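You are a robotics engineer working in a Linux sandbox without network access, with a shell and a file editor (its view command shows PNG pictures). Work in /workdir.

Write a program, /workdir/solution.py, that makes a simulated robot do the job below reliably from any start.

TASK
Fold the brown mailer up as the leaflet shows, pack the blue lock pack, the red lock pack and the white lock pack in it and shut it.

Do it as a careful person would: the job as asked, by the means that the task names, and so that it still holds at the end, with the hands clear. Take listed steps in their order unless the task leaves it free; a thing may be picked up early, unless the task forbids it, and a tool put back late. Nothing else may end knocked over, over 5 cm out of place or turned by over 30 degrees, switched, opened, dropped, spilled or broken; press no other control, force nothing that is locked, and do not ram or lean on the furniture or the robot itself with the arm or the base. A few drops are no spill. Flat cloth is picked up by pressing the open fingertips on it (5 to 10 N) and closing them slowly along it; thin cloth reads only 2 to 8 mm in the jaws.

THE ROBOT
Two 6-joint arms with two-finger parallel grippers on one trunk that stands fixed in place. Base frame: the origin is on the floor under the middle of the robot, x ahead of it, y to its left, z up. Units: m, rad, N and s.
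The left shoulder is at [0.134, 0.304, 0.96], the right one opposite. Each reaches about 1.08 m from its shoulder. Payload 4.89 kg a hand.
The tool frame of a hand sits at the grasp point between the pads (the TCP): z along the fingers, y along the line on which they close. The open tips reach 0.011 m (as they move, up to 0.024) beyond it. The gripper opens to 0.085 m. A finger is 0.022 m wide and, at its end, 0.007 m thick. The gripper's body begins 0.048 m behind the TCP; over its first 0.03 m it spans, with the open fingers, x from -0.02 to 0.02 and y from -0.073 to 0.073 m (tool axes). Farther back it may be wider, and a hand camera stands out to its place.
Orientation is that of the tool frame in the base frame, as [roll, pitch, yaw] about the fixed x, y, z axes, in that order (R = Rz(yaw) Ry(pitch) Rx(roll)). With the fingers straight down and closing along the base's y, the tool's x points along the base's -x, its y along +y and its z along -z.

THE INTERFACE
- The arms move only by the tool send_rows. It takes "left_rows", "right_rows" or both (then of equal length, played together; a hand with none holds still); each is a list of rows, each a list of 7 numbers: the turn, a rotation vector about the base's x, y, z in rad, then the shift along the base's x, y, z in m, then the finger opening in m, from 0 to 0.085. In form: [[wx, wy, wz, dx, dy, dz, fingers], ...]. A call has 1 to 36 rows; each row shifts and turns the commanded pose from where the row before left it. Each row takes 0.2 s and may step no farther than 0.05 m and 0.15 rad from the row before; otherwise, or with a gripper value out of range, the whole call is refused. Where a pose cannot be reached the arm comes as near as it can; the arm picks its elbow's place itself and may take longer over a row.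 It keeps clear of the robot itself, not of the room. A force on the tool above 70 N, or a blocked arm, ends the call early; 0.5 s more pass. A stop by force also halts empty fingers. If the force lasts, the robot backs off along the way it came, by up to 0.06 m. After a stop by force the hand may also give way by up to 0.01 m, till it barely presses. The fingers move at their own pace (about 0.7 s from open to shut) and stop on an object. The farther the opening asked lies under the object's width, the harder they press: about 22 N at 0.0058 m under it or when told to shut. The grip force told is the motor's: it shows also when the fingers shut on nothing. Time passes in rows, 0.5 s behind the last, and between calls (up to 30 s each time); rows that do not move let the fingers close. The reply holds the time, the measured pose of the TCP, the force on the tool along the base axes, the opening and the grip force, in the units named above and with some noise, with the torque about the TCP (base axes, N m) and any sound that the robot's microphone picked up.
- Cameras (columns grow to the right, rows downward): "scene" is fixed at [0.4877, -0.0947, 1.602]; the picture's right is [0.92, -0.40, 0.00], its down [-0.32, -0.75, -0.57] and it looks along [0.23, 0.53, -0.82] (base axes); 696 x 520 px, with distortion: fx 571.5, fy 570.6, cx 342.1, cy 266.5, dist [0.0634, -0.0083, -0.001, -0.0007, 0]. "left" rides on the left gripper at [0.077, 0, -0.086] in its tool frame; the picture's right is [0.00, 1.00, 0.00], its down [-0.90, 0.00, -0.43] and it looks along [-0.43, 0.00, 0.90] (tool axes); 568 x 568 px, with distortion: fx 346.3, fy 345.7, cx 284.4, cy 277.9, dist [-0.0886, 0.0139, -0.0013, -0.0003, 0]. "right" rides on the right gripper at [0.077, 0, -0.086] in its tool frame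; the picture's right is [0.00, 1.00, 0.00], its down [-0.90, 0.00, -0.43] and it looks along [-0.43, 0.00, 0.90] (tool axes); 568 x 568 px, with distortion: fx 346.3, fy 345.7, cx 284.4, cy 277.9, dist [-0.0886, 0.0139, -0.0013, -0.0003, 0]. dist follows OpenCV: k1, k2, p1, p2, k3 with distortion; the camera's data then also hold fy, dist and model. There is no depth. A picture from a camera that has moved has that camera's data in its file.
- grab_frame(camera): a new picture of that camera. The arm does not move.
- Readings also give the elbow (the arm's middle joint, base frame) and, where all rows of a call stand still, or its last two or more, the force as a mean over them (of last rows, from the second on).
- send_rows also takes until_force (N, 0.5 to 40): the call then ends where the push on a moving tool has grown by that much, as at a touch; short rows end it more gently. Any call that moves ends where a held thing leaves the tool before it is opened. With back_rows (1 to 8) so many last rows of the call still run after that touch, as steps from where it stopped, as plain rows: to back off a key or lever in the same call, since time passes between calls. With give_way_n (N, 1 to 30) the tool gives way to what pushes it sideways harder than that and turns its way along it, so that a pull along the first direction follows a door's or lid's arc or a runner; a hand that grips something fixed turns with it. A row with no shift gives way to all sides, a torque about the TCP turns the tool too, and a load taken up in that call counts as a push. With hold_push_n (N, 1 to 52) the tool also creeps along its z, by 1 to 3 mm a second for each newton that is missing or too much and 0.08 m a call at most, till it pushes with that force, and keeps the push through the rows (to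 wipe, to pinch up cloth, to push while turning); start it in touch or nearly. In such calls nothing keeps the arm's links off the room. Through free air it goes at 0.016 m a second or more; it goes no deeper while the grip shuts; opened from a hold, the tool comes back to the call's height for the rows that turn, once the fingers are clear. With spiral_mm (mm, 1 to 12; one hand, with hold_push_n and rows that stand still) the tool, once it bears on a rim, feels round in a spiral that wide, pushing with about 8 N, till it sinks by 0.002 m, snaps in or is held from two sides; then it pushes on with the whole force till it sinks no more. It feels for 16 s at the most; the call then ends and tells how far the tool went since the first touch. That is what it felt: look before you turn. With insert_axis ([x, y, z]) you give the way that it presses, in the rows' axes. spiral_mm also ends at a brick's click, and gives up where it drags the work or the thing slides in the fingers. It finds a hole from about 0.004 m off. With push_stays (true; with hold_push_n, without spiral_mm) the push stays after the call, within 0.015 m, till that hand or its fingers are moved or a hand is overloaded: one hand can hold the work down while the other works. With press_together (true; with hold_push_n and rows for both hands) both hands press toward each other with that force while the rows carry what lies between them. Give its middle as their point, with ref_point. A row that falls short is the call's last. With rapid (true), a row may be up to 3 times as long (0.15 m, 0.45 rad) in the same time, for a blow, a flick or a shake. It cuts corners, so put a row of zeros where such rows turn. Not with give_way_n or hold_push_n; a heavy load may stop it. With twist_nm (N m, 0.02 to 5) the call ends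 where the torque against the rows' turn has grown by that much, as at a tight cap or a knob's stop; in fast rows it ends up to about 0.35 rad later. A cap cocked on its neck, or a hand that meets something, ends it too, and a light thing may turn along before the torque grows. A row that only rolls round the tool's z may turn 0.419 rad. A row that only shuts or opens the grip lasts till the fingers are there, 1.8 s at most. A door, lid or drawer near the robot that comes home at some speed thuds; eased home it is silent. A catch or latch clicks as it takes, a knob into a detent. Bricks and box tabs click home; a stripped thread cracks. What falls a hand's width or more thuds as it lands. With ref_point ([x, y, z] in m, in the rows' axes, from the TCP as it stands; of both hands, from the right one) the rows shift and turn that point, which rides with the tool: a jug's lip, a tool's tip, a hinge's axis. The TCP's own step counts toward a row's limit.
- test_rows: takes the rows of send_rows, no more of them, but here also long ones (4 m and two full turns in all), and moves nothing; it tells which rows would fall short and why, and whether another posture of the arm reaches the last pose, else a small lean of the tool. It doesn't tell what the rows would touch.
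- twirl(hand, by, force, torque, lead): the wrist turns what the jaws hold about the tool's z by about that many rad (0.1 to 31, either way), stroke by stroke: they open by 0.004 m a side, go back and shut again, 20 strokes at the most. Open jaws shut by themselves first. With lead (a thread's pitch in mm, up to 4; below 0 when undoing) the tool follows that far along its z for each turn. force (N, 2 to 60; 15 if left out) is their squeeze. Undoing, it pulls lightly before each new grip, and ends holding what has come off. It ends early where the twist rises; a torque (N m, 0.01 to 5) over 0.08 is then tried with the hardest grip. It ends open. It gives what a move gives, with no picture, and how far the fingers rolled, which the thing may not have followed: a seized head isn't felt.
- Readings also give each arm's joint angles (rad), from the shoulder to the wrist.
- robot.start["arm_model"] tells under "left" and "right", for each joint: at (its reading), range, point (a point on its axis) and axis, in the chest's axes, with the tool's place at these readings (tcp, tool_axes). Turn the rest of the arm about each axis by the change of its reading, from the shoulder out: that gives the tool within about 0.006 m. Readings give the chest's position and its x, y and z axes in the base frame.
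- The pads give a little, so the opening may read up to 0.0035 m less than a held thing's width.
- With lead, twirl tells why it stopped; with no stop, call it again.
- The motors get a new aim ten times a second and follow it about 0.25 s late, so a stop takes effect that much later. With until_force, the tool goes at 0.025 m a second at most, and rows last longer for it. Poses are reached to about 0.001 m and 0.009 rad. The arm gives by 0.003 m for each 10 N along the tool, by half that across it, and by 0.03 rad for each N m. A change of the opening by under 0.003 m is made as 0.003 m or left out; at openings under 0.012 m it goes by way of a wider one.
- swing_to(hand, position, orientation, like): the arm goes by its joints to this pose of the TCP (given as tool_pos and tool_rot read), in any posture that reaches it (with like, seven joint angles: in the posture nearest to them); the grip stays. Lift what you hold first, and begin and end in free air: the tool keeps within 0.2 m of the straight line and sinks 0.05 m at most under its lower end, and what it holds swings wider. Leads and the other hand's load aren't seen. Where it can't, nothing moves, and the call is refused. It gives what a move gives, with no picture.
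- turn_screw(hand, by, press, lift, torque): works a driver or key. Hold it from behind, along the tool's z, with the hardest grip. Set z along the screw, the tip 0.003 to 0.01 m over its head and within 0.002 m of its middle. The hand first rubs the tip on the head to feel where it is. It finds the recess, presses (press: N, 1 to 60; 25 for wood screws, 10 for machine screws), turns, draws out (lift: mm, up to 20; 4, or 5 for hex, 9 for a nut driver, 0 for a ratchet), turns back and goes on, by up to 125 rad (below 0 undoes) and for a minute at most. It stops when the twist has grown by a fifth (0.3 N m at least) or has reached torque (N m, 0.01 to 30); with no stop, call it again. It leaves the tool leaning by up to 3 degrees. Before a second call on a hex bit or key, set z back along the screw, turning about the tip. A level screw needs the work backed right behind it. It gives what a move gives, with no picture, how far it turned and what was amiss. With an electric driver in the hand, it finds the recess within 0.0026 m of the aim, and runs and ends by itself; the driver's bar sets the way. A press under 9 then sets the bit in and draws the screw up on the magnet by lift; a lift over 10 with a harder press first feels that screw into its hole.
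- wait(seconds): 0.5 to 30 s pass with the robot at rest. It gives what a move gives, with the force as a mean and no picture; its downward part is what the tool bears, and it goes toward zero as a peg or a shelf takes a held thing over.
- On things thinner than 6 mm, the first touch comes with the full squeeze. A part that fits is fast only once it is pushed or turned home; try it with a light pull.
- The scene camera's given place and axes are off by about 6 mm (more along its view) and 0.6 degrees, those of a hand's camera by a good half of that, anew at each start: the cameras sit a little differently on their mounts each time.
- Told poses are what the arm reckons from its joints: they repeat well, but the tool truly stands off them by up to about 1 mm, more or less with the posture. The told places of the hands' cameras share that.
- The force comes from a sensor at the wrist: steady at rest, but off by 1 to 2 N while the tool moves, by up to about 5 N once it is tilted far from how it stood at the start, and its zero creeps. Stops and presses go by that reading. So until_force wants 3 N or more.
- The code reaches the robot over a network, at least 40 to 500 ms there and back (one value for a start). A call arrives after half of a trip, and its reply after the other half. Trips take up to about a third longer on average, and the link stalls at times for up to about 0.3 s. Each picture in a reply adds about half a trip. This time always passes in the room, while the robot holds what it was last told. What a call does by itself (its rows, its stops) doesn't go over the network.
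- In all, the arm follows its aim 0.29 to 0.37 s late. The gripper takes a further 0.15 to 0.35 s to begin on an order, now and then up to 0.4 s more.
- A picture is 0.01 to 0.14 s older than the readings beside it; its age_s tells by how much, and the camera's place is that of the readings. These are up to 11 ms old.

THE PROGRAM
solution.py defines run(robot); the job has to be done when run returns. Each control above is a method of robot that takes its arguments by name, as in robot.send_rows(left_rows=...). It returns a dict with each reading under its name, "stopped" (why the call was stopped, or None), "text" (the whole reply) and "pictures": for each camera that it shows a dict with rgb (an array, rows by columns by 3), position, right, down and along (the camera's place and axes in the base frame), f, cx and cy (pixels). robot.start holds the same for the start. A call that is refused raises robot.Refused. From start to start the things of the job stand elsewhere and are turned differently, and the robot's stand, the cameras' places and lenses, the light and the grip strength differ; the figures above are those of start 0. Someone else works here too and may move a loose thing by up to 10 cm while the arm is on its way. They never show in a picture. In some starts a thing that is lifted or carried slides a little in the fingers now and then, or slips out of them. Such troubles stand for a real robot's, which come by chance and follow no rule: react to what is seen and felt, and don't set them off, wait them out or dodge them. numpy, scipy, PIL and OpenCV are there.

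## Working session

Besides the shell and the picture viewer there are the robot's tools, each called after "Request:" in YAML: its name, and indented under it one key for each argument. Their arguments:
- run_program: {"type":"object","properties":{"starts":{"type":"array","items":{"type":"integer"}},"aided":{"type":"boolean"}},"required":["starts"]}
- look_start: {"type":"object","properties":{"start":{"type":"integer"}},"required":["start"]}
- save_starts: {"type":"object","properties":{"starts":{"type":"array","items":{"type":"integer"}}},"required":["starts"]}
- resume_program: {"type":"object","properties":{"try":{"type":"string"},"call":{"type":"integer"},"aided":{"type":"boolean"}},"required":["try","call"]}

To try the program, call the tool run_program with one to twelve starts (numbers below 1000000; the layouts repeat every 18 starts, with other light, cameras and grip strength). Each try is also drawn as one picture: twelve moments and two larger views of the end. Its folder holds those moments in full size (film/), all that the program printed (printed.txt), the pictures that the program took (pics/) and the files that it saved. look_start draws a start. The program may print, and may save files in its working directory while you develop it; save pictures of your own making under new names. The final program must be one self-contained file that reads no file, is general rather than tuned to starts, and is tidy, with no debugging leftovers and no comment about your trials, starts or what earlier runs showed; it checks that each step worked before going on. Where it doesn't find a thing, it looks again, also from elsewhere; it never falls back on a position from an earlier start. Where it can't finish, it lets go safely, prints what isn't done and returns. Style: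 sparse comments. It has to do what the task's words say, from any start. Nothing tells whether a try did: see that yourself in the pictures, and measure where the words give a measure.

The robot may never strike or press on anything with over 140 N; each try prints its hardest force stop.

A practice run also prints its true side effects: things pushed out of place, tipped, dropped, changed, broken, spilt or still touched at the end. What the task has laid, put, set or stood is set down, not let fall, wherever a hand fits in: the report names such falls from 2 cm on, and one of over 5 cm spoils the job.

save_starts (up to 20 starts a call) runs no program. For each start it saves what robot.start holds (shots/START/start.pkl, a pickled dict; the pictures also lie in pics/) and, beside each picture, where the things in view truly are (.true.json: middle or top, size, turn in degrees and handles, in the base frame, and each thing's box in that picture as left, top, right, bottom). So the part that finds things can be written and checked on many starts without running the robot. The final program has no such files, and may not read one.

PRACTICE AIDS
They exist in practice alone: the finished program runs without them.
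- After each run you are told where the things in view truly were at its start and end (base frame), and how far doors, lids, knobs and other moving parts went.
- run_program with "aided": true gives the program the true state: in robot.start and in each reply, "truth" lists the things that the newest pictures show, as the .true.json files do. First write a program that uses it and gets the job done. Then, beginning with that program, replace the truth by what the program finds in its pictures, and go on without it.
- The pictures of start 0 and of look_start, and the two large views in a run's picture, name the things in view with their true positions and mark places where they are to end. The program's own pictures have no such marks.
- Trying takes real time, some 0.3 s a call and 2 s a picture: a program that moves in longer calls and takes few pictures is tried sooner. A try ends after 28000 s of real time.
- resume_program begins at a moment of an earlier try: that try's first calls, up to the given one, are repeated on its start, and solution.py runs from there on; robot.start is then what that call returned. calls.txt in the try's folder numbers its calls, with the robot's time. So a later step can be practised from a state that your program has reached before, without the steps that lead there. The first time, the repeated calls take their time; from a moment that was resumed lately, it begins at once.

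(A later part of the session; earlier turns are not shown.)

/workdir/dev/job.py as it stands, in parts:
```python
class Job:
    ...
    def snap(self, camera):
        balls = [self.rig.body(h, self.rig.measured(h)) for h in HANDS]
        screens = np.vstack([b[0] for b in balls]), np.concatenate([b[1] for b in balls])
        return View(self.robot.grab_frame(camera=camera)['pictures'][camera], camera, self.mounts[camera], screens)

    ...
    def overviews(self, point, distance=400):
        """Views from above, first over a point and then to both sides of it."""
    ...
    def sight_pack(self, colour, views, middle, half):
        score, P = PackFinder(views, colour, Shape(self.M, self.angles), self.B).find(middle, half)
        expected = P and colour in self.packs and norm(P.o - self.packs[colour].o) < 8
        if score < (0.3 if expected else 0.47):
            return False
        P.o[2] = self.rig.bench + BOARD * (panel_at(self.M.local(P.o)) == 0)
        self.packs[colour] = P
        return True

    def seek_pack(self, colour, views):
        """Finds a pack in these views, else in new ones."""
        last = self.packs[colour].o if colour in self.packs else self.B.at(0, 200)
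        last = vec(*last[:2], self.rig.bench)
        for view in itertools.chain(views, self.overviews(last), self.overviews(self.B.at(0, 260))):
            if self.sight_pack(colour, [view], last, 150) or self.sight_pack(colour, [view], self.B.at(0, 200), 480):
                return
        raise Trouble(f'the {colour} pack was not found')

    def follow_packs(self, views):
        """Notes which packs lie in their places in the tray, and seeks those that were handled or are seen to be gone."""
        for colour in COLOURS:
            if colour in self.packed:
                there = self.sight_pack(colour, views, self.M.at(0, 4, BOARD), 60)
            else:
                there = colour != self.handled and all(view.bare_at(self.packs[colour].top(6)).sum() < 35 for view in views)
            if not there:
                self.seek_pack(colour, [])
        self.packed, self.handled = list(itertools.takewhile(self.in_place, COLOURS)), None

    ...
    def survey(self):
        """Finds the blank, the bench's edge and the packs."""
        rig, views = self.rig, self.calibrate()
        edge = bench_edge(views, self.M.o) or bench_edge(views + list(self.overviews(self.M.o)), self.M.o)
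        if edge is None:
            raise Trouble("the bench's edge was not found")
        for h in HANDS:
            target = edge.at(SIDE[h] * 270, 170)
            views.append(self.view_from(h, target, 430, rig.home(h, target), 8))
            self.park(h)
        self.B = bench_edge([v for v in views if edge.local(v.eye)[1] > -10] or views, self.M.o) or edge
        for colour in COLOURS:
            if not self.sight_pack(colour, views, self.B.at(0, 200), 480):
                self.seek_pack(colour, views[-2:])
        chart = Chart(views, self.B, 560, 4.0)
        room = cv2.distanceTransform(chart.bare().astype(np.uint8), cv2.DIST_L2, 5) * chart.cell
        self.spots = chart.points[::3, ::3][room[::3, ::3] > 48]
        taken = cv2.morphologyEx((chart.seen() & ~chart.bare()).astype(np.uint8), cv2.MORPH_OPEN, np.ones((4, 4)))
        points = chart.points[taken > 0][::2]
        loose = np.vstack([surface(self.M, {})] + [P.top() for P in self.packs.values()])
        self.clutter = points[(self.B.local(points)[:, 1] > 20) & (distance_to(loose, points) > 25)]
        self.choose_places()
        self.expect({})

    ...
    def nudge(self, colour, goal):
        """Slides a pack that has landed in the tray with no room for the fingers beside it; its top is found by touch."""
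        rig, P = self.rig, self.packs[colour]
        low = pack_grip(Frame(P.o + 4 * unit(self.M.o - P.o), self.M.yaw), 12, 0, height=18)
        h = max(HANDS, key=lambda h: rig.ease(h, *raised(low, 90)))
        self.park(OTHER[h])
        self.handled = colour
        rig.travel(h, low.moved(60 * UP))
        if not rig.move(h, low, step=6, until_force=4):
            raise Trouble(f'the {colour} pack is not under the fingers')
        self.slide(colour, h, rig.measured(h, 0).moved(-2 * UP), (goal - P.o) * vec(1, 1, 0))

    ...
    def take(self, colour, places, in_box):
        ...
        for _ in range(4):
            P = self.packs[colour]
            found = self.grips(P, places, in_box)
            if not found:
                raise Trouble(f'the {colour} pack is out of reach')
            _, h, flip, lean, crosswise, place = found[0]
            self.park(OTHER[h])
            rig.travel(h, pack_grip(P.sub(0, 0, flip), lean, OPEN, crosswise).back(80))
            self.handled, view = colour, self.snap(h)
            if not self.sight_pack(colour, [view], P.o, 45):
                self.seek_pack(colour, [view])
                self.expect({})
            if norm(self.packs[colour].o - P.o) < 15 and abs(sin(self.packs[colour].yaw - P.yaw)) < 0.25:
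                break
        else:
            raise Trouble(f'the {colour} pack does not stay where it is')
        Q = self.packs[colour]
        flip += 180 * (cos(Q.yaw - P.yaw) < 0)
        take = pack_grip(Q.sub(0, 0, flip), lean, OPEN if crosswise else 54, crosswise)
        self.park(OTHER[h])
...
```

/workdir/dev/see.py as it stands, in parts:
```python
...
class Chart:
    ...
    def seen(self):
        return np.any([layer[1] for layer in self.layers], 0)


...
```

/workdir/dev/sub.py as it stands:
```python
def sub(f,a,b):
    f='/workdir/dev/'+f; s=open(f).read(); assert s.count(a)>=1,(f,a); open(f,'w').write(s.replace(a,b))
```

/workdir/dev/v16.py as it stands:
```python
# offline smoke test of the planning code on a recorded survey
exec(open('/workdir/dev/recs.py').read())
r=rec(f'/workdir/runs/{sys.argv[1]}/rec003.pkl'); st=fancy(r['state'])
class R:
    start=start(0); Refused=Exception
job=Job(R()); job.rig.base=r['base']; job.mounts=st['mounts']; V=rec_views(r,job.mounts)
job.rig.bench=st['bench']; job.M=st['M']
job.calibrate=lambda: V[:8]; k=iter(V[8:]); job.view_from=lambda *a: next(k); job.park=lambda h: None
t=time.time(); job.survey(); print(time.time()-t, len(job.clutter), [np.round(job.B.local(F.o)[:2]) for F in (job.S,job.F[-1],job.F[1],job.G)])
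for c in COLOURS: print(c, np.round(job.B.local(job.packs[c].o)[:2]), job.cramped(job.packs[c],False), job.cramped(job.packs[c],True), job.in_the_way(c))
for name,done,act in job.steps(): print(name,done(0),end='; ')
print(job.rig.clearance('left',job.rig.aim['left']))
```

```bash
cd /workdir/dev && export OMP_NUM_THREADS=1 OPENBLAS_NUM_THREADS=1; python3 - <<'E'
from sub import sub
sub('job.py', "if score < (0.3 if expected else 0.47):", "if score < (0.3 if expected else 0.45 if half < 100 else 0.53):")
sub('job.py', '''    def seek_pack(self, colour, views):
        """Finds a pack in these views, else in new ones."""
''', '''    def seek_pack(self, colour):
        """Looks for a pack from above, beginning where it was last seen."""
''')
sub('job.py', "itertools.chain(views, self.overviews(last),", "itertools.chain(self.overviews(last),")
sub('job.py', "self.seek_pack(colour, [])", "self.seek_pack(colour)")
sub('job.py', "self.seek_pack(colour, views[-2:])", "self.seek_pack(colour)")
sub('job.py', '''            self.handled, view = colour, self.snap(h)
            if not self.sight_pack(colour, [view], P.o, 45):
                self.seek_pack(colour, [view])
''', '''            self.handled = colour
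            if not self.sight_pack(colour, [self.snap(h)], P.o, 45):
                self.seek_pack(colour)
''')
E
grep -n "seek_pack" job.py aid.py; sed -n '/def take/,/def set_down/p' job.py; python3 v16.py 051_start97 | head -5; python3 v16.py 050_start67 | head -4; time python3 v24.py 051_start103 050_start68 050_start73 051_start101
```

```text
job.py:120:    def seek_pack(self, colour):
job.py:137:                self.seek_pack(colour)
job.py:183:                self.seek_pack(colour)
job.py:637:                self.seek_pack(colour)
    def take(self, colour, places, in_box):
        """Looks at a pack from close by, grips it and lifts it a little."""
        rig = self.rig
        for _ in range(4):
            P = self.packs[colour]
            found = self.grips(P, places, in_box)
            if not found:
                raise Trouble(f'the {colour} pack is out of reach')
            _, h, flip, lean, crosswise, place = found[0]
            self.park(OTHER[h])
            rig.travel(h, pack_grip(P.sub(0, 0, flip), lean, OPEN, crosswise).back(80))
            self.handled = colour
            if not self.sight_pack(colour, [self.snap(h)], P.o, 45):
                self.seek_pack(colour)
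                self.expect({})
            if norm(self.packs[colour].o - P.o) < 15 and abs(sin(self.packs[colour].yaw - P.yaw)) < 0.25:
                break
        else:
            raise Trouble(f'the {colour} pack does not stay where it is')
        Q = self.packs[colour]
        flip += 180 * (cos(Q.yaw - P.yaw) < 0)
        take = pack_grip(Q.sub(0, 0, flip), lean, OPEN if crosswise else 54, crosswise)
        self.park(OTHER[h])
        self.approach(h, take, 40)
        for width in (PACK_LENGTH,) if crosswise else (PACK_WIDTH, PACK_HEIGHT):
            rig.go(h, take.opened(width - 6), rest=5)
            if abs(rig.gap(h) - width) < 4:
                break
        else:
            raise Trouble(f'the {colour} pack is not in the fingers')
        Q = self.packs[colour] = Pack(place.o, place.yaw, Q.width if crosswise else width)
        self.expect({})
        rig.keep_off = rig.keep_off[np.linalg.norm(rig.keep_off - place.at(0, 0, Q.height), axis=1) > 21]
        rig.carrying = h
        rig.go(h, rig.aim[h].moved(30 * UP), step=15)
        return h, pack_grip(place, lean, width - 6, crosswise)

    def set_down(self, h, put, slide=None):
6.74928092956543 5754 [array([-0., 35.]), array([40., 11.]), array([40., 11.]), array([40., 62.])]
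blue [-213.  328.] 0.0 0.0 False
red [237. 234.] 0.0 0.0 False
white [326. 219.] 0.0 0.0 False
move the blue pack out of the way True; move the red pack out of the way True; move the white pack out of the way True; raise the back wall False; raise the front wall False; turn the left ears in False; turn the right ears in False; square the back wall False; roll the right side over False; lock the right side False; roll the left side over False; lock the left side False; fold the first wing False; fold the tuck flap False; fold the second wing False; pack the blue lock pack False; pack the red lock pack False; pack the white lock pack False; shut the lid False; 100.0
6.999135255813599 5270 [array([ 0., 35.]), array([80., 11.]), array([-40.,  11.]), array([20., 74.])]
blue [-288.  161.] 0.0 0.0 True
red [196.  64.] 0.0 0.0 True
white [246. 313.] 0.0 0.0 False
051_start103 {'none': 1, 'slide': 2, 'take': 8, 'stay': 3} [('blue', array([-355.,  229.]), 1113)]
050_start68 {'slide': 2, 'take': 7, 'stay': 5} []
050_start73 {'none': 1, 'take': 5, 'stay': 3, 'slide': 1} [('blue', array([-317.,  264.]), 1114)]
051_start101 {'take': 11, 'stay': 5} []
real	0m4.909s
user	0m4.698s
sys	0m0.208s
```

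```bash
cd /workdir/dev; ls; cat mk.sh; wc -l core.py model.py see.py fit.py packs.py poses.py job.py main.py aid.py r_aided.py
```

```text
aid.py
bak7
base.py
blank.png
chk.py
core.py
core_old.py
dbg.py
dry.py
e1.py
e2.py
e3.py
e4.py
e5.py
e6.py
e7.py
e8.py
fit.py
grip.png
job.py
job_aided.py
kin.py
lay.png
leaf.png
m0.png
m1.png
m2.png
main.py
mk.sh
model.py
mont.py
mounts.pkl
o17.txt
o19.txt
off.py
ops.py
ops2.py
ortho.png
packs.py
poses.py
r_aided.py
recs.py
rep.py
res.sh
s1.py
s2.py
s3.py
s4.py
s5.py
s6.py
s7.py
s8.py
see.py
sub.py
t1.py
t2.py
t3.py
t4.py
t5.py
t6.py
t7.py
top.png
v1.py
v10.py
v11.py
v12.py
v13.py
v14.py
v15.py
v16.py
v17.py
v18.py
v19.py
v2.py
v20.py
v21.py
v22.py
v23.py
v24.py
v25.py
v26.py
v27.py
v28.py
v29.py
v3.py
v30.py
v31.py
v4.py
v5.out
v5.pkl
v5.py
v6.py
v7.py
v8.py
v9.py
vis0.py
#!/bin/bash
cd /workdir/dev; cat "$@" > /workdir/solution.py; python3 -m py_compile /workdir/solution.py
   334 core.py
    81 model.py
   143 see.py
   213 fit.py
   109 packs.py
   142 poses.py
   788 job.py
    12 main.py
   144 aid.py
     4 r_aided.py
  1970 total
```

```bash
cd /workdir/dev; cat job.py
```

```text
class Job:
    """M is the mailer's frame: x along its front and back walls, y towards its lid. B lies on the bench's edge.

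    s tells the mailer's left side (-1) from its right (1), and w its front wall (-1) from its back wall (1).
    """

    def __init__(self, robot):
        self.rig, self.robot = Rig(robot), robot
        self.mounts = {camera: np.zeros(6) for camera in CAMERAS}
        self.M, self.B, self.seen, self.angles, self.locked = None, None, None, dict.fromkeys(CREASES, 0.0), set()
        self.packs, self.packed, self.handled = {}, [], None
        self.S, self.F, self.G, self.lid_side, self.near = None, {}, None, 1, 1
        self.spots, self.clutter = None, None
        self.passed, self.tries = set(), Counter()

    # Looking

    def snap(self, camera):
        balls = [self.rig.body(h, self.rig.measured(h)) for h in HANDS]
        screens = np.vstack([b[0] for b in balls]), np.concatenate([b[1] for b in balls])
        return View(self.robot.grab_frame(camera=camera)['pictures'][camera], camera, self.mounts[camera], screens)

    def gaze(self, h, target, distance, azimuth, tilt, roll=0):
        """A pose from which the hand's camera sees the target; it gives way towards the arm till it is in reach."""
        home = self.rig.home(h, target)
        for t in np.linspace(0, 1, 9):
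            a = azimuth + wrap(home - azimuth) * t
            for lean in np.arange(tilt, max(tilt, 25 + 45 * t) + 1, 6):
                ray = -heading(a) * sin(lean) - UP * cos(lean)
                R = turn(ray, roll) @ tool(a, a, lean - 11)
                pose = Pose(target - distance * ray - R @ vec(77, 0, -97), R, OPEN)
                if self.rig.ease(h, pose) > 0.15 and self.rig.apart(h, pose) > 20:
                    return pose
        raise Trouble(f'the {h} hand cannot look there')

    def view_from(self, h, *where):
        self.rig.travel(h, self.gaze(h, *where))
        return self.snap(h)

    def park(self, h):
        self.rig.travel(h, Pose(self.rig.base[h] + vec(330, -240 * SIDE[h], 130), tool(180 - 35 * SIDE[h]), OPEN))

    def overviews(self, point, distance=400):
        """Views from above, first over a point and then to both sides of it."""
        for shift in (0, 260, -260):
            target = point + shift * heading(self.B.yaw if self.B else bearing(point) - 90)
            for h in sorted(HANDS, key=lambda h: norm(self.rig.base[h] - target)):
                self.park(OTHER[h])
                with suppress(Trouble):
                    yield self.view_from(h, target, distance, self.rig.home(h, target), 10)
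                    break

    def find_mailer(self, forms):
        """Searches the whole bench for the mailer, folded in one of these ways."""
        for h in HANDS:
            self.park(h)
        scene = self.snap('scene')
        watched = scene.eye + scene.told[2] * (self.rig.bench - scene.eye[2]) / scene.told[2, 2]
        middle = self.B.at(0, 120) if self.B else EASY_REACH * heading(bearing(watched)) + self.rig.bench * UP
        views, best = [], (0.0, None, None)
        for view in itertools.chain([scene], self.overviews(middle, 500)):
            views.append(view)
            for some, angles in itertools.product((views[-1:], views), forms):
                score, M = spot_mailer(some, middle, 480, angles, range(0, 360, 8))
                if score > best[0]:
                    best = score, M, angles
            if best[0] > 0.66:
                break
        if best[0] < 0.4:
            raise Trouble('the mailer was not found')
        return Shape(*best[1:])

    def look(self):
        """Finds the mailer, the angles of its creases and the packs anew."""
        guesses = [Shape(self.M, dict(self.angles)), self.seen]
        for spread, tilt in ((52, 40), (30, 30), (65, 45), (52, 40)):
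            target, distance = guesses[0].M.at(0, 45, 25), 390 if self.angles['front'] < 45 else 330
            for h in sorted(HANDS, key=lambda h: norm(self.rig.aim[h].tip - target)):
                self.rig.travel(h, self.gaze(h, target, distance, self.B.yaw - 90 + spread * SIDE[h], tilt))
            views = [self.snap(h) for h in HANDS]
            shape, quality = track(views, guesses)
            if quality > GOOD_FIT:
                break
            forms = [guess.angles for guess in guesses[:2]]
            guesses = [shape] + guesses[:2] if quality > 0.45 else [self.find_mailer(forms)] + guesses[:2]
        else:
            raise Trouble('the mailer cannot be made out')
        self.M = shape.M
        self.angles.update({crease: a for crease, a in shape.angles.items() if self.angles[crease] or abs(a) > 14})
        self.seen = Shape(self.M, dict(self.angles))
        self.locked = {s for s in self.locked if self.rolled(s)}
        if self.angles['lid'] < 25:
            self.follow_packs(views)
        self.expect({})

    def confirm(self):
        """Checks that no bare bench shows where the hands take the mailer to be."""
        points = Shape(self.M, self.angles).place(FACE, FACE_PANEL)
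        bare = np.concatenate([self.snap(camera).bare_at(points, 7) for camera in CAMERAS])
        if bare.sum() > 5 + 0.03 * len(bare):
            raise Trouble('the mailer has moved')

    def expect(self, angles, M=None):
        self.angles.update(angles)
        self.M = M or self.M
        packs = [P.at(0, y, P.height) for P in self.packs.values() for y in (-20, 0, 20)]
        self.rig.keep_off = np.vstack([surface(self.M, self.angles)] + packs)

    def sight_pack(self, colour, views, middle, half):
        score, P = PackFinder(views, colour, Shape(self.M, self.angles), self.B).find(middle, half)
        expected = P and colour in self.packs and norm(P.o - self.packs[colour].o) < 8
        if score < (0.3 if expected else 0.45 if half < 100 else 0.53):
            return False
        P.o[2] = self.rig.bench + BOARD * (panel_at(self.M.local(P.o)) == 0)
        self.packs[colour] = P
        return True

    def seek_pack(self, colour):
        """Looks for a pack from above, beginning where it was last seen."""
        last = self.packs[colour].o if colour in self.packs else self.B.at(0, 200)
        last = vec(*last[:2], self.rig.bench)
        for view in itertools.chain(self.overviews(last), self.overviews(self.B.at(0, 260))):
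            if self.sight_pack(colour, [view], last, 150) or self.sight_pack(colour, [view], self.B.at(0, 200), 480):
                return
        raise Trouble(f'the {colour} pack was not found')

    def follow_packs(self, views):
        """Notes which packs lie in their places in the tray, and seeks those that were handled or are seen to be gone."""
        for colour in COLOURS:
            if colour in self.packed:
                there = self.sight_pack(colour, views, self.M.at(0, 4, BOARD), 60)
            else:
                there = colour != self.handled and all(view.bare_at(self.packs[colour].top(6)).sum() < 35 for view in views)
            if not there:
                self.seek_pack(colour)
        self.packed, self.handled = list(itertools.takewhile(self.in_place, COLOURS)), None

    def in_tray(self, P):
        x, y, _ = self.M.local(P.o)
        return self.rolled(-1) and self.rolled(1) and abs(x) < SIDE_X and abs(y) < WALL_Y

    def in_place(self, colour):
        """Whether a pack lies square in the tray and leaves room for the next pack, the wings and the tuck flap."""
        P = self.packs[colour]
        x, y, _ = self.M.local(P.o)
        clear = abs(x) + P.width / 2 < 75 and y > -5 and x < (-18, 9, SIDE_X)[COLOURS.index(colour)]
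        return self.in_tray(P) and clear and abs(sin(P.yaw - self.M.yaw)) < 0.35

    def calibrate(self):
        """Finds the flat blank from all round, and with it the bench's height and how the hand cameras sit."""
        rig = self.rig
        for _ in range(3):
            M, views = self.find_mailer([{}]).M, []
            target = M.at(0, 50)
            for h in HANDS:
                self.mounts[h][:] = 0
                for distance, side, tilt, roll in ((400, -55, 28, -25), (340, 0, 38, 80), (400, 55, 28, 25), (430, 0, 8, 0)):
                    views.append(self.view_from(h, target, distance, rig.home(h, target) + side, tilt, roll))
                self.park(h)
            found = [spot_mailer(views, M.o + rise * UP, 60, {}, M.yaw + np.arange(-12, 13, 3)) for rise in range(-60, 61, 15)]
            _, M = max(found, key=lambda f: f[0])
            self.seen, quality = settle(Shape(M, {}), views, [], (20, 14, 8, 5, 3, 2, 2), calibrate=True)
            if quality > 0.78:
                self.M, rig.bench = self.seen.M, self.seen.M.o[2]
                return views
        raise Trouble('the flat mailer cannot be made out')

    def survey(self):
        """Finds the blank, the bench's edge and the packs."""
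        rig, views = self.rig, self.calibrate()
        edge = bench_edge(views, self.M.o) or bench_edge(views + list(self.overviews(self.M.o)), self.M.o)
        if edge is None:
            raise Trouble("the bench's edge was not found")
        for h in HANDS:
            target = edge.at(SIDE[h] * 270, 170)
            views.append(self.view_from(h, target, 430, rig.home(h, target), 8))
            self.park(h)
        self.B = bench_edge([v for v in views if edge.local(v.eye)[1] > -10] or views, self.M.o) or edge
        for colour in COLOURS:
            if not self.sight_pack(colour, views, self.B.at(0, 200), 480):
                self.seek_pack(colour)
        chart = Chart(views, self.B, 560, 4.0)
        room = cv2.distanceTransform(chart.bare().astype(np.uint8), cv2.DIST_L2, 5) * chart.cell
        self.spots = chart.points[::3, ::3][room[::3, ::3] > 48]
        taken = cv2.morphologyEx((chart.seen() & ~chart.bare()).astype(np.uint8), cv2.MORPH_OPEN, np.ones((4, 4)))
        points = chart.points[taken > 0][::2]
        loose = np.vstack([surface(self.M, {})] + [P.top() for P in self.packs.values()])
        self.clutter = points[(self.B.local(points)[:, 1] > 20) & (distance_to(loose, points) > 25)]
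        self.choose_places()
        self.expect({})

    def reach(self, stage, frame, s):
        return min(self.rig.ease(HAND[side], *poses) for side, poses in stage(frame, s))

    def choose_places(self):
        """Picks by the arms' reach where the mailer lies for its walls (S), its sides (F) and its lid (G)."""
        B, shifts, flat = self.B, range(-120, 121, 10), surface(Frame(vec(0, 0, 0), 0), {})[::4]

        def pick(options, stage, outline):
            def score(option):
                frame, s, cost = option
                cramped = max(0, 45 - distance_to(self.clutter, frame.at(outline)).min())
                return min(self.reach(stage, frame, s), 0.3) - cost - abs(B.local(frame.o)[0]) / 2000 - cramped / 100
            return max(options, key=score)[:2]

        self.S, self.lid_side = pick([(B.sub(x, 35, -90 * s), s, 0) for x in shifts for s in (-1, 1)], wall_reach, flat)
        F = pick([(B.sub(x, 11), 0, 0) for x in shifts], side_reach, flat)[0]
        self.F = {s: pick([(F, s, -0.12)] + [(B.sub(x, 11), s, 0) for x in shifts], side_reach, flat)[0] for s in (-1, 1)}
        options = [(B.sub(x, max(62, 4 + 90 * sin(abs(a)) + 48 * cos(a)), a), s, abs(a) / 500)
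                   for x in shifts[::2] for a in range(-20, 21, 5) for s in (-1, 1)]
        self.G, self.near = pick(options, lid_reach, flat[np.abs(flat[:, 0]) < 130])

    # Touching

    def press(self, h, pose, force):
        """Comes straight down on the card at pose and pushes with about that force."""
        rig = self.rig
        pose = pose.moved(11 * abs(pose.R[2, 0]) * UP)
        rig.travel(h, pose.moved((75 if pose.tip[2] < rig.bench + 25 else 40) * UP))
        rig.go(h, pose.moved(6 * UP), step=10, until_force=6)
        rig.move(h, rest=4)
        zero, depth = rig.force(h)[2], force / 2.8
        for _ in range(4):
            rig.go(h, pose.moved(-depth * UP), step=5, rest=3)
            felt = rig.force(h)[2] - zero
            if abs(felt - force) < 0.15 * force:
                break
            depth += np.clip((force - felt) / max(1.5, felt / depth), -5, 6)
        if felt < 0.5 * force:
            raise Trouble(f'the {h} hand found nothing to press on')
        self.confirm()

    def lift(self, h, height=90):
        self.rig.move(h, self.rig.aim[h].moved(20 * UP), step=10)
        self.rig.move(h, self.rig.aim[h].moved((height - 20) * UP))

    def approach(self, h, pose, distance=70, hold=None):
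        """Comes in along the fingers, and no farther if they meet something. Before that the other hand takes its hold."""
        self.rig.travel(h, pose.back(distance))
        if hold:
            self.press(OTHER[h], *hold)
        self.rig.go(h, pose, step=10, until_force=8)

    def withdraw(self):
        """Takes both hands out of the work, setting down first what they carry."""
        rig = self.rig
        for h in sorted(HANDS, key=lambda h: rig.aim[h].R[2, 2], reverse=True):
            aim = rig.aim[h]
            if rig.carrying == h and rig.gap(h) > aim.gap + 2:
                rig.move(h, aim.moved((rig.bench + 6 - aim.tip[2]) * UP), step=8, until_force=4)
            if rig.last[h + '_grasp_force'] > 5 and rig.gap(h) > 1.5:
                rig.move(h, rig.aim[h].opened(min(OPEN, rig.gap(h) + 14)), rest=4)
            if aim.tip[2] < rig.bench + 170:
                away = UP if aim.R[2, 2] < -0.8 else -aim.R[:, 2]
                rig.move(h, rig.aim[h].moved(25 * away), step=10)
                rig.move(h, rig.aim[h].moved(85 * away), step=20)
        rig.carrying = None

    def edge_at(self, point, way):
        """How far the bench's edge lies from a point of the mailer, going one way in the mailer's frame."""
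        return -self.B.local(self.M.at(point))[1] / (self.M.R @ way @ self.B.R[:, 1])

    # Moving the mailer

    def bring(self, goal, there):
        for _ in range(8):
            if there():
                return
            (self.carry if self.angles['front'] > 60 else self.drag)(goal)
            self.look()
        raise Trouble('the mailer could not be brought into place')

    def near_to(self, goal, distance, angle):
        return norm(self.M.o - goal.o) < distance and abs(wrap(self.M.yaw - goal.yaw)) < angle

    def bring_to_edge(self, s, x):
        """Moves the tray till its front overhangs the bench as far as a finger needs, out to x on side s."""
        def there():
            return self.near_to(self.F[s], 24, 5) and all(3 < self.edge_at(a * ALONG_X, vec(0, -1, 0)) < 18 for a in (0, s * x))
        self.bring(self.F[s], there)

    def bring_onto_bench(self, stage):
        def there():
            corners = self.B.local(self.M.at([(x, -WALL_Y, 0) for x in (-SIDE_X, SIDE_X)]))
            in_reach = self.reach(stage, self.M, self.near) > min(0.05, self.reach(stage, self.G, self.near) - 0.1)
            return corners[:, 1].min() > -8 and in_reach and abs(wrap(self.M.yaw - self.G.yaw)) < 25
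        self.bring(self.G, there)
< truncated lines 290-506 >
...       else:
            raise Trouble('the tuck flap does not go in')
        gap, slant = rig.aim[h].gap, 90 - 72 + tool_angles(rig.aim[h].R)[2]
        rig.go(h, *[lid_fork(M, s, np.interp(a, [0, slant], [84, 72]), pinch, gap, a) for a in arc(slant, 0, 6)], rest=2)

    def shut(self):
        """Brings the tuck flap in, unless it is in already, and presses the lid home."""
        rig, s = self.rig, self.near
        self.bring_onto_bench(shut_reach)
        M, h = self.M, HAND[s]
        self.park(h)
        self.press(OTHER[h], rim_hold(M, -s), 30)
        if self.angles['lid'] > 62:
            rig.travel(h, M.pose(vec(0, -20, 110), tool(outward(s)), 24))
        else:
            self.swing_lid(s)
        gap = rig.aim[h].gap
        rig.go(h, M.pose(vec(0, -20, 55), tool(outward(s)), gap), step=4, rest=3)
        zero = rig.force(h)[2]
        for z in (50, 47, 44, 42):
            rig.go(h, M.pose(vec(0, -20, z), tool(outward(s)), gap), step=3, rest=3)
            if rig.force(h)[2] - zero > 7:
                break
        rig.wait(4)
        self.expect({'lid': 91, 'tuck': 89, 'back': 90})
        self.lift(h)
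        self.park(h)
        self.lift(OTHER[h])

    # Packs

    def cramped(self, P, crosswise):
        """By how much the open fingertips lack room beside a pack."""
        beside = np.vstack([self.clutter] + [Q.top() for Q in self.packs.values() if norm(Q.o - P.o) > 15])
        tips = [(along, k * 46) if crosswise else (k * 30, along) for k in (-1, 1) for along in (-8, 0, 8)]
        return max(0.0, 8 - distance_to(beside, [P.at(*tip) for tip in tips]).min())

    def grips(self, P, places, in_box=False, card=None, room=3):
        """Ways to take the pack at P and to set it down at one of the places, the easiest first."""
        rig, found = self.rig, []
        card = surface(self.M, self.angles) if card is None else card
        card = card[card[:, 2] > rig.bench + 12]
        cramped = [self.cramped(P, crosswise) for crosswise in (False, True)]
        if in_box and cramped[0]:
            return []
        styles = ((False,), (12, 22)) if in_box else ((False, True), (12, 22, 32, 42))
        for crosswise, lean, h, flip, place in itertools.product(*styles, HANDS, (0, 180), places):
            take, put = (pack_grip(F, lean, OPEN if crosswise else 52, crosswise) for F in (P.sub(0, 0, flip), place))
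            ease = min(rig.ease(h, take.back(80), *raised(take, 35)), rig.ease(h, *raised(put, 75)))
            if ease <= 0.03 + room / 200:
                continue
            poses = [take.back(80).opened(OPEN), take.back(40), *raised(take, 30)]
            poses += [] if in_box else [put, put.moved(45 * UP).back(50)]
            free = min(pose.room(card) for pose in poses)
            if free > room:
                deep = max(0, self.B.local(take.back(80).spheres()[0])[:, 1].max() - 330)
                merit = min(ease, 0.4) + (min(free, 25) - lean - deep / 2) / 100 - crosswise - cramped[crosswise]
                found.append((merit, h, flip, lean, crosswise, place))
        return sorted(found, key=lambda g: -g[0])

    def handy(self, P, room):
        """Whether a pack there can go straight into the finished tray."""
        return bool(self.grips(P, [self.G], True, surface(self.G, OPEN_TRAY), room))

    def free_spots(self, colour, avoid, room):
        spots, others = self.spots, [P.o for c, P in self.packs.items() if c != colour]
        return spots[(distance_to(avoid, spots) > room) & (distance_to(others, spots) > 95) & (self.B.local(spots)[:, 1] < 310)]

    def move_aside(self, colour, avoid):
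        """Sets a pack on the nearest bare place that is clear of the points to avoid and in easy reach."""
        P, spots = self.packs[colour], self.free_spots(colour, avoid, 68)
        for spot in spots[np.argsort(distance_to([P.o], spots))][::4] if self.grips(P, [P, P.sub(0, 0, 180)]) else []:
            places = [Frame(spot, self.B.yaw + a) for a in (0, 45, -45, 90, -90)]
            places = [place for place in places if self.handy(place, 22)]
            if self.grips(P, places):
                if not self.set_down(*self.take(colour, places, False)):
                    raise Trouble(f'there is no room for the {colour} pack')
                self.handled = None
                return
        self.draw_near(colour)

    def draw_near(self, colour):
        """Slides a pack that cannot be gripped towards the arms and into the open."""
        rig, P, card, plans = self.rig, self.packs[colour], surface(self.M, self.angles), []
        spots = self.free_spots(colour, card, 50)
        spots = spots[(distance_to([P.o], spots) < 110) & (self.B.local(spots)[:, 1] > 70)]
        for goal in spots[np.argsort(distance_to(list(rig.base.values()), spots))][:1]:
            for h, lean, roll in itertools.product(HANDS, (0, 20, 35, 47, 58), (0, 90, -90, 135, -135)):
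                home = rig.home(h, P.o)
                way = [Pose(vec(*p[:2], P.o[2] + P.height), tool(home + roll, home, lean), 0) for p in (P.o, goal)]
                centres, radii = way[0].spheres()
                if (centres[:, 2] - radii).min() > rig.bench + 10 and min(pose.room(card) for pose in way) > 3:
                    plans.append((min(0.3, rig.ease(h, *raised(way[0], 50), *raised(way[1], 90))) - lean / 500, h, way))
        merit, h, way = max(plans, key=lambda plan: plan[0], default=(-1, None, None))
        if merit < -0.1:
            raise Trouble(f'the {colour} pack is out of reach')
        self.slide(colour, h, way[0], way[1].tip - way[0].tip)

    def nudge(self, colour, goal):
        """Slides a pack that has landed in the tray with no room for the fingers beside it; its top is found by touch."""
        rig, P = self.rig, self.packs[colour]
        low = pack_grip(Frame(P.o + 4 * unit(self.M.o - P.o), self.M.yaw), 12, 0, height=18)
        h = max(HANDS, key=lambda h: rig.ease(h, *raised(low, 90)))
        self.park(OTHER[h])
        self.handled = colour
        rig.travel(h, low.moved(60 * UP))
        if not rig.move(h, low, step=6, until_force=4):
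            raise Trouble(f'the {colour} pack is not under the fingers')
        self.slide(colour, h, rig.measured(h, 0).moved(-2 * UP), (goal - P.o) * vec(1, 1, 0))

    def slide(self, colour, h, pose, shift):
        """Moves a pack with the shut fingertips on its top."""
        self.park(OTHER[h])
        self.handled = colour
        self.press(h, pose, 7)
        self.rig.go(h, self.rig.aim[h].moved(shift), step=8, rest=3)
        self.lift(h)

    def take(self, colour, places, in_box):
        """Looks at a pack from close by, grips it and lifts it a little."""
        rig = self.rig
        for _ in range(4):
            P = self.packs[colour]
            found = self.grips(P, places, in_box)
            if not found:
                raise Trouble(f'the {colour} pack is out of reach')
            _, h, flip, lean, crosswise, place = found[0]
            self.park(OTHER[h])
            rig.travel(h, pack_grip(P.sub(0, 0, flip), lean, OPEN, crosswise).back(80))
            self.handled = colour
            if not self.sight_pack(colour, [self.snap(h)], P.o, 45):
                self.seek_pack(colour)
                self.expect({})
            if norm(self.packs[colour].o - P.o) < 15 and abs(sin(self.packs[colour].yaw - P.yaw)) < 0.25:
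                break
        else:
            raise Trouble(f'the {colour} pack does not stay where it is')
        Q = self.packs[colour]
        flip += 180 * (cos(Q.yaw - P.yaw) < 0)
        take = pack_grip(Q.sub(0, 0, flip), lean, OPEN if crosswise else 54, crosswise)
        self.park(OTHER[h])
        self.approach(h, take, 40)
        for width in (PACK_LENGTH,) if crosswise else (PACK_WIDTH, PACK_HEIGHT):
            rig.go(h, take.opened(width - 6), rest=5)
            if abs(rig.gap(h) - width) < 4:
                break
        else:
            raise Trouble(f'the {colour} pack is not in the fingers')
        Q = self.packs[colour] = Pack(place.o, place.yaw, Q.width if crosswise else width)
        self.expect({})
        rig.keep_off = rig.keep_off[np.linalg.norm(rig.keep_off - place.at(0, 0, Q.height), axis=1) > 21]
        rig.carrying = h
        rig.go(h, rig.aim[h].moved(30 * UP), step=15)
        return h, pack_grip(place, lean, width - 6, crosswise)

    def set_down(self, h, put, slide=None):
        """Lowers the pack till it touches and lets go; keeps it if it stops well above its place."""
        rig = self.rig
        if slide is None:
            rig.travel(h, put.moved(30 * UP))
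        rig.move(h, put.moved(20 * UP), put.moved(-5 * UP), step=8, until_force=4)
        high = rig.measured(h, put.gap).tip[2] - put.tip[2]
        if rig.gap(h) < put.gap + 2:
            raise Trouble('the pack has slipped from the fingers')
        if high > 14:
            return False
        if slide is not None:
            rig.go(h, put.moved(slide + max(1.5, high) * UP), step=3, rest=2)
        rig.carrying = None
        rig.move(h, rig.aim[h].opened(rig.gap(h) + 4.5), rest=4)
        rig.go(h, rig.aim[h].moved(25 * UP), rig.aim[h].moved(45 * UP).back(50), step=15)
        self.expect({})
        return True

    def swept(self):
        """Points of the bench that the mailer or a low hand has yet to pass over."""
        sides = [] if len(self.locked) == 2 else [-1, 1]
        stops = [self.M] + [self.S] * (self.angles['front'] < 45) + [self.F[s] for s in sides] + [self.G]
        frames = [F for a, b in zip(stops, stops[1:]) for F in a.towards(b, 25, 40 * (b is self.S))]
        low = surface(Frame(vec(0, 0, 0), 0), self.angles)[::3]
        hands = [self.F[s].at(s * x, y) for s in sides for x in range(0, 226, 25) for y in (20, 65)]
        return np.vstack([F.at(low[low[:, 2] < 45]) for F in frames] + hands)

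    def in_the_way(self, colour):
        """Whether a pack should be moved now: it lies in the mailer's way, or the raised lid might cut it off."""
        P = self.packs[colour]
        if self.angles['tuck'] > 30 or colour in self.packed:
            return False
        outline = P.at([(x, y, 0) for x in (-17, 17) for y in (-33, 0, 33)])
        flat = self.angles['back'] < 30
        if distance_to(self.swept(), outline).min() < (20 if flat else 8):
            return True
        return flat and self.tries[f'move the {colour} pack out of the way'] < 4 and not self.handy(P, 12)

    def pack(self, colour):
        """Lifts a pack in over a side wall. The second one nudges the first outwards, to make room for the third."""
        rig, M = self.rig, self.M
        x = max([(-39, 11, 43)[len(self.packed)]] + [M.local(self.packs[c].o)[0] + 45 for c in self.packed])
        slide = -2.5 - x if len(self.packed) == 1 else 0
        place = Frame(M.at(x, 4, BOARD), M.yaw)
        if not self.grips(self.packs[colour], [place], True):
            if self.in_tray(self.packs[colour]):
                return self.nudge(colour, place.at(slide, 0))
            return self.move_aside(colour, surface(M, self.angles))
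        h, put = self.take(colour, [place], True)
        start = M.local(rig.aim[h].tip)
        gate = put.moved(M.R @ vec(np.sign(start[0]) * 150 - x, -14, 0))
        hop = [gate.moved(56 * UP), put.moved(56 * UP - 14 * M.R[:, 1]), put.moved(54 * UP)]
        if abs(start[0]) > SIDE_X or abs(start[1]) > WALL_Y:
            rig.travel(h, gate.moved(27 * UP))
            rig.go(h, *hop, step=25, rest=1)
        else:
            rig.go(h, rig.aim[h].moved(26 * UP), hop[-1], step=15, rest=1)
        if self.set_down(h, put, slide * M.R[:, 0]):
            self.packed.append(colour)
        else:
            rig.go(h, *hop[::-1], gate.moved(27 * UP), step=25)
            raise Trouble('the pack does not go down to its place')

    # The job

    def steps(self):
        """The leaflet's steps: a name, a test that is given some slack once the step has passed, and the k-th attempt."""
        def past(least, *creases):
            return lambda slack: all(self.angles[crease] > least - slack for crease in creases)

        def twice_at_most(name, done, act):
            return name, lambda slack: done(slack) or self.tries[name] >= 2, act

        def is_shut(_):
            return self.angles['back'] + self.angles['lid'] > max(171, 181 - 3 * self.tries['shut the lid'])

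        for c in COLOURS:
            yield (f'move the {c} pack out of the way', lambda _, c=c: not self.in_the_way(c),
                   lambda _, c=c: self.move_aside(c, self.swept()))
        for w, wall in ((1, 'back'), (-1, 'front')):
            yield f'raise the {wall} wall', past(79, wall), lambda k, w=w: self.fold_wall(w, 158 + 2 * k)
        for s in (-1, 1):
            yield (f'turn the {HAND[s]} ears in', past(EAR_IN, ('front ear', s), ('back ear', s)),
                   lambda k, s=s: self.fold_ears(s, 162 + 3 * k))
        yield twice_at_most('square the back wall', past(78, 'back'), lambda _: self.square_back(1))
        for s in (1, -1):
            yield f'roll the {HAND[s]} side over', lambda _, s=s: self.rolled(s), lambda _, s=s: self.roll_side(s)
            yield twice_at_most(f'lock the {HAND[s]} side', lambda _, s=s: s in self.locked,
                                lambda k, s=s: self.lock_side(s, 34 + 12 * k))
        yield 'fold the first wing', past(89, ('wing', -self.near)), lambda k: self.fold_wing(-self.near, 163 + 3 * k)
        yield 'fold the tuck flap', past(42, 'tuck'), lambda k: self.fold_tuck(115 + 4 * k)
        yield 'fold the second wing', past(89, ('wing', self.near)), lambda k: self.fold_wing(self.near, 163 + 3 * k)
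        for c in COLOURS:
            yield f'pack the {c} lock pack', lambda _, c=c: c in self.packed, lambda _, c=c: self.pack(c)
        yield 'shut the lid', is_shut, lambda _: self.shut()

    def rolled(self, s):
        outer, top, inner = (self.angles[part, s] for part in ('outer', 'top', 'inner'))
        return outer > 78 and (s in self.locked or outer + top + inner > 255)

    def work(self):
        """Takes the first step that a look shows not to be done, till none is left."""
        steps = list(self.steps())
        while True:
            for name, done, act in steps:
                if not done(18 * (name in self.passed)):
                    break
                self.passed.add(name)
            else:
                return
            self.passed.discard(name)
            if self.tries[name] == 5:
                raise Trouble(f'could not {name}')
            try:
                act(self.tries[name])
            except Trouble as trouble:
                print(f'{name}: {trouble}')
                self.withdraw()
            self.tries[name] += 1
            try:
                self.look()
            except Trouble as trouble:
                print(f'looking again: {trouble}')
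                self.withdraw()
                for h in HANDS:
                    self.park(h)
                self.look()
```

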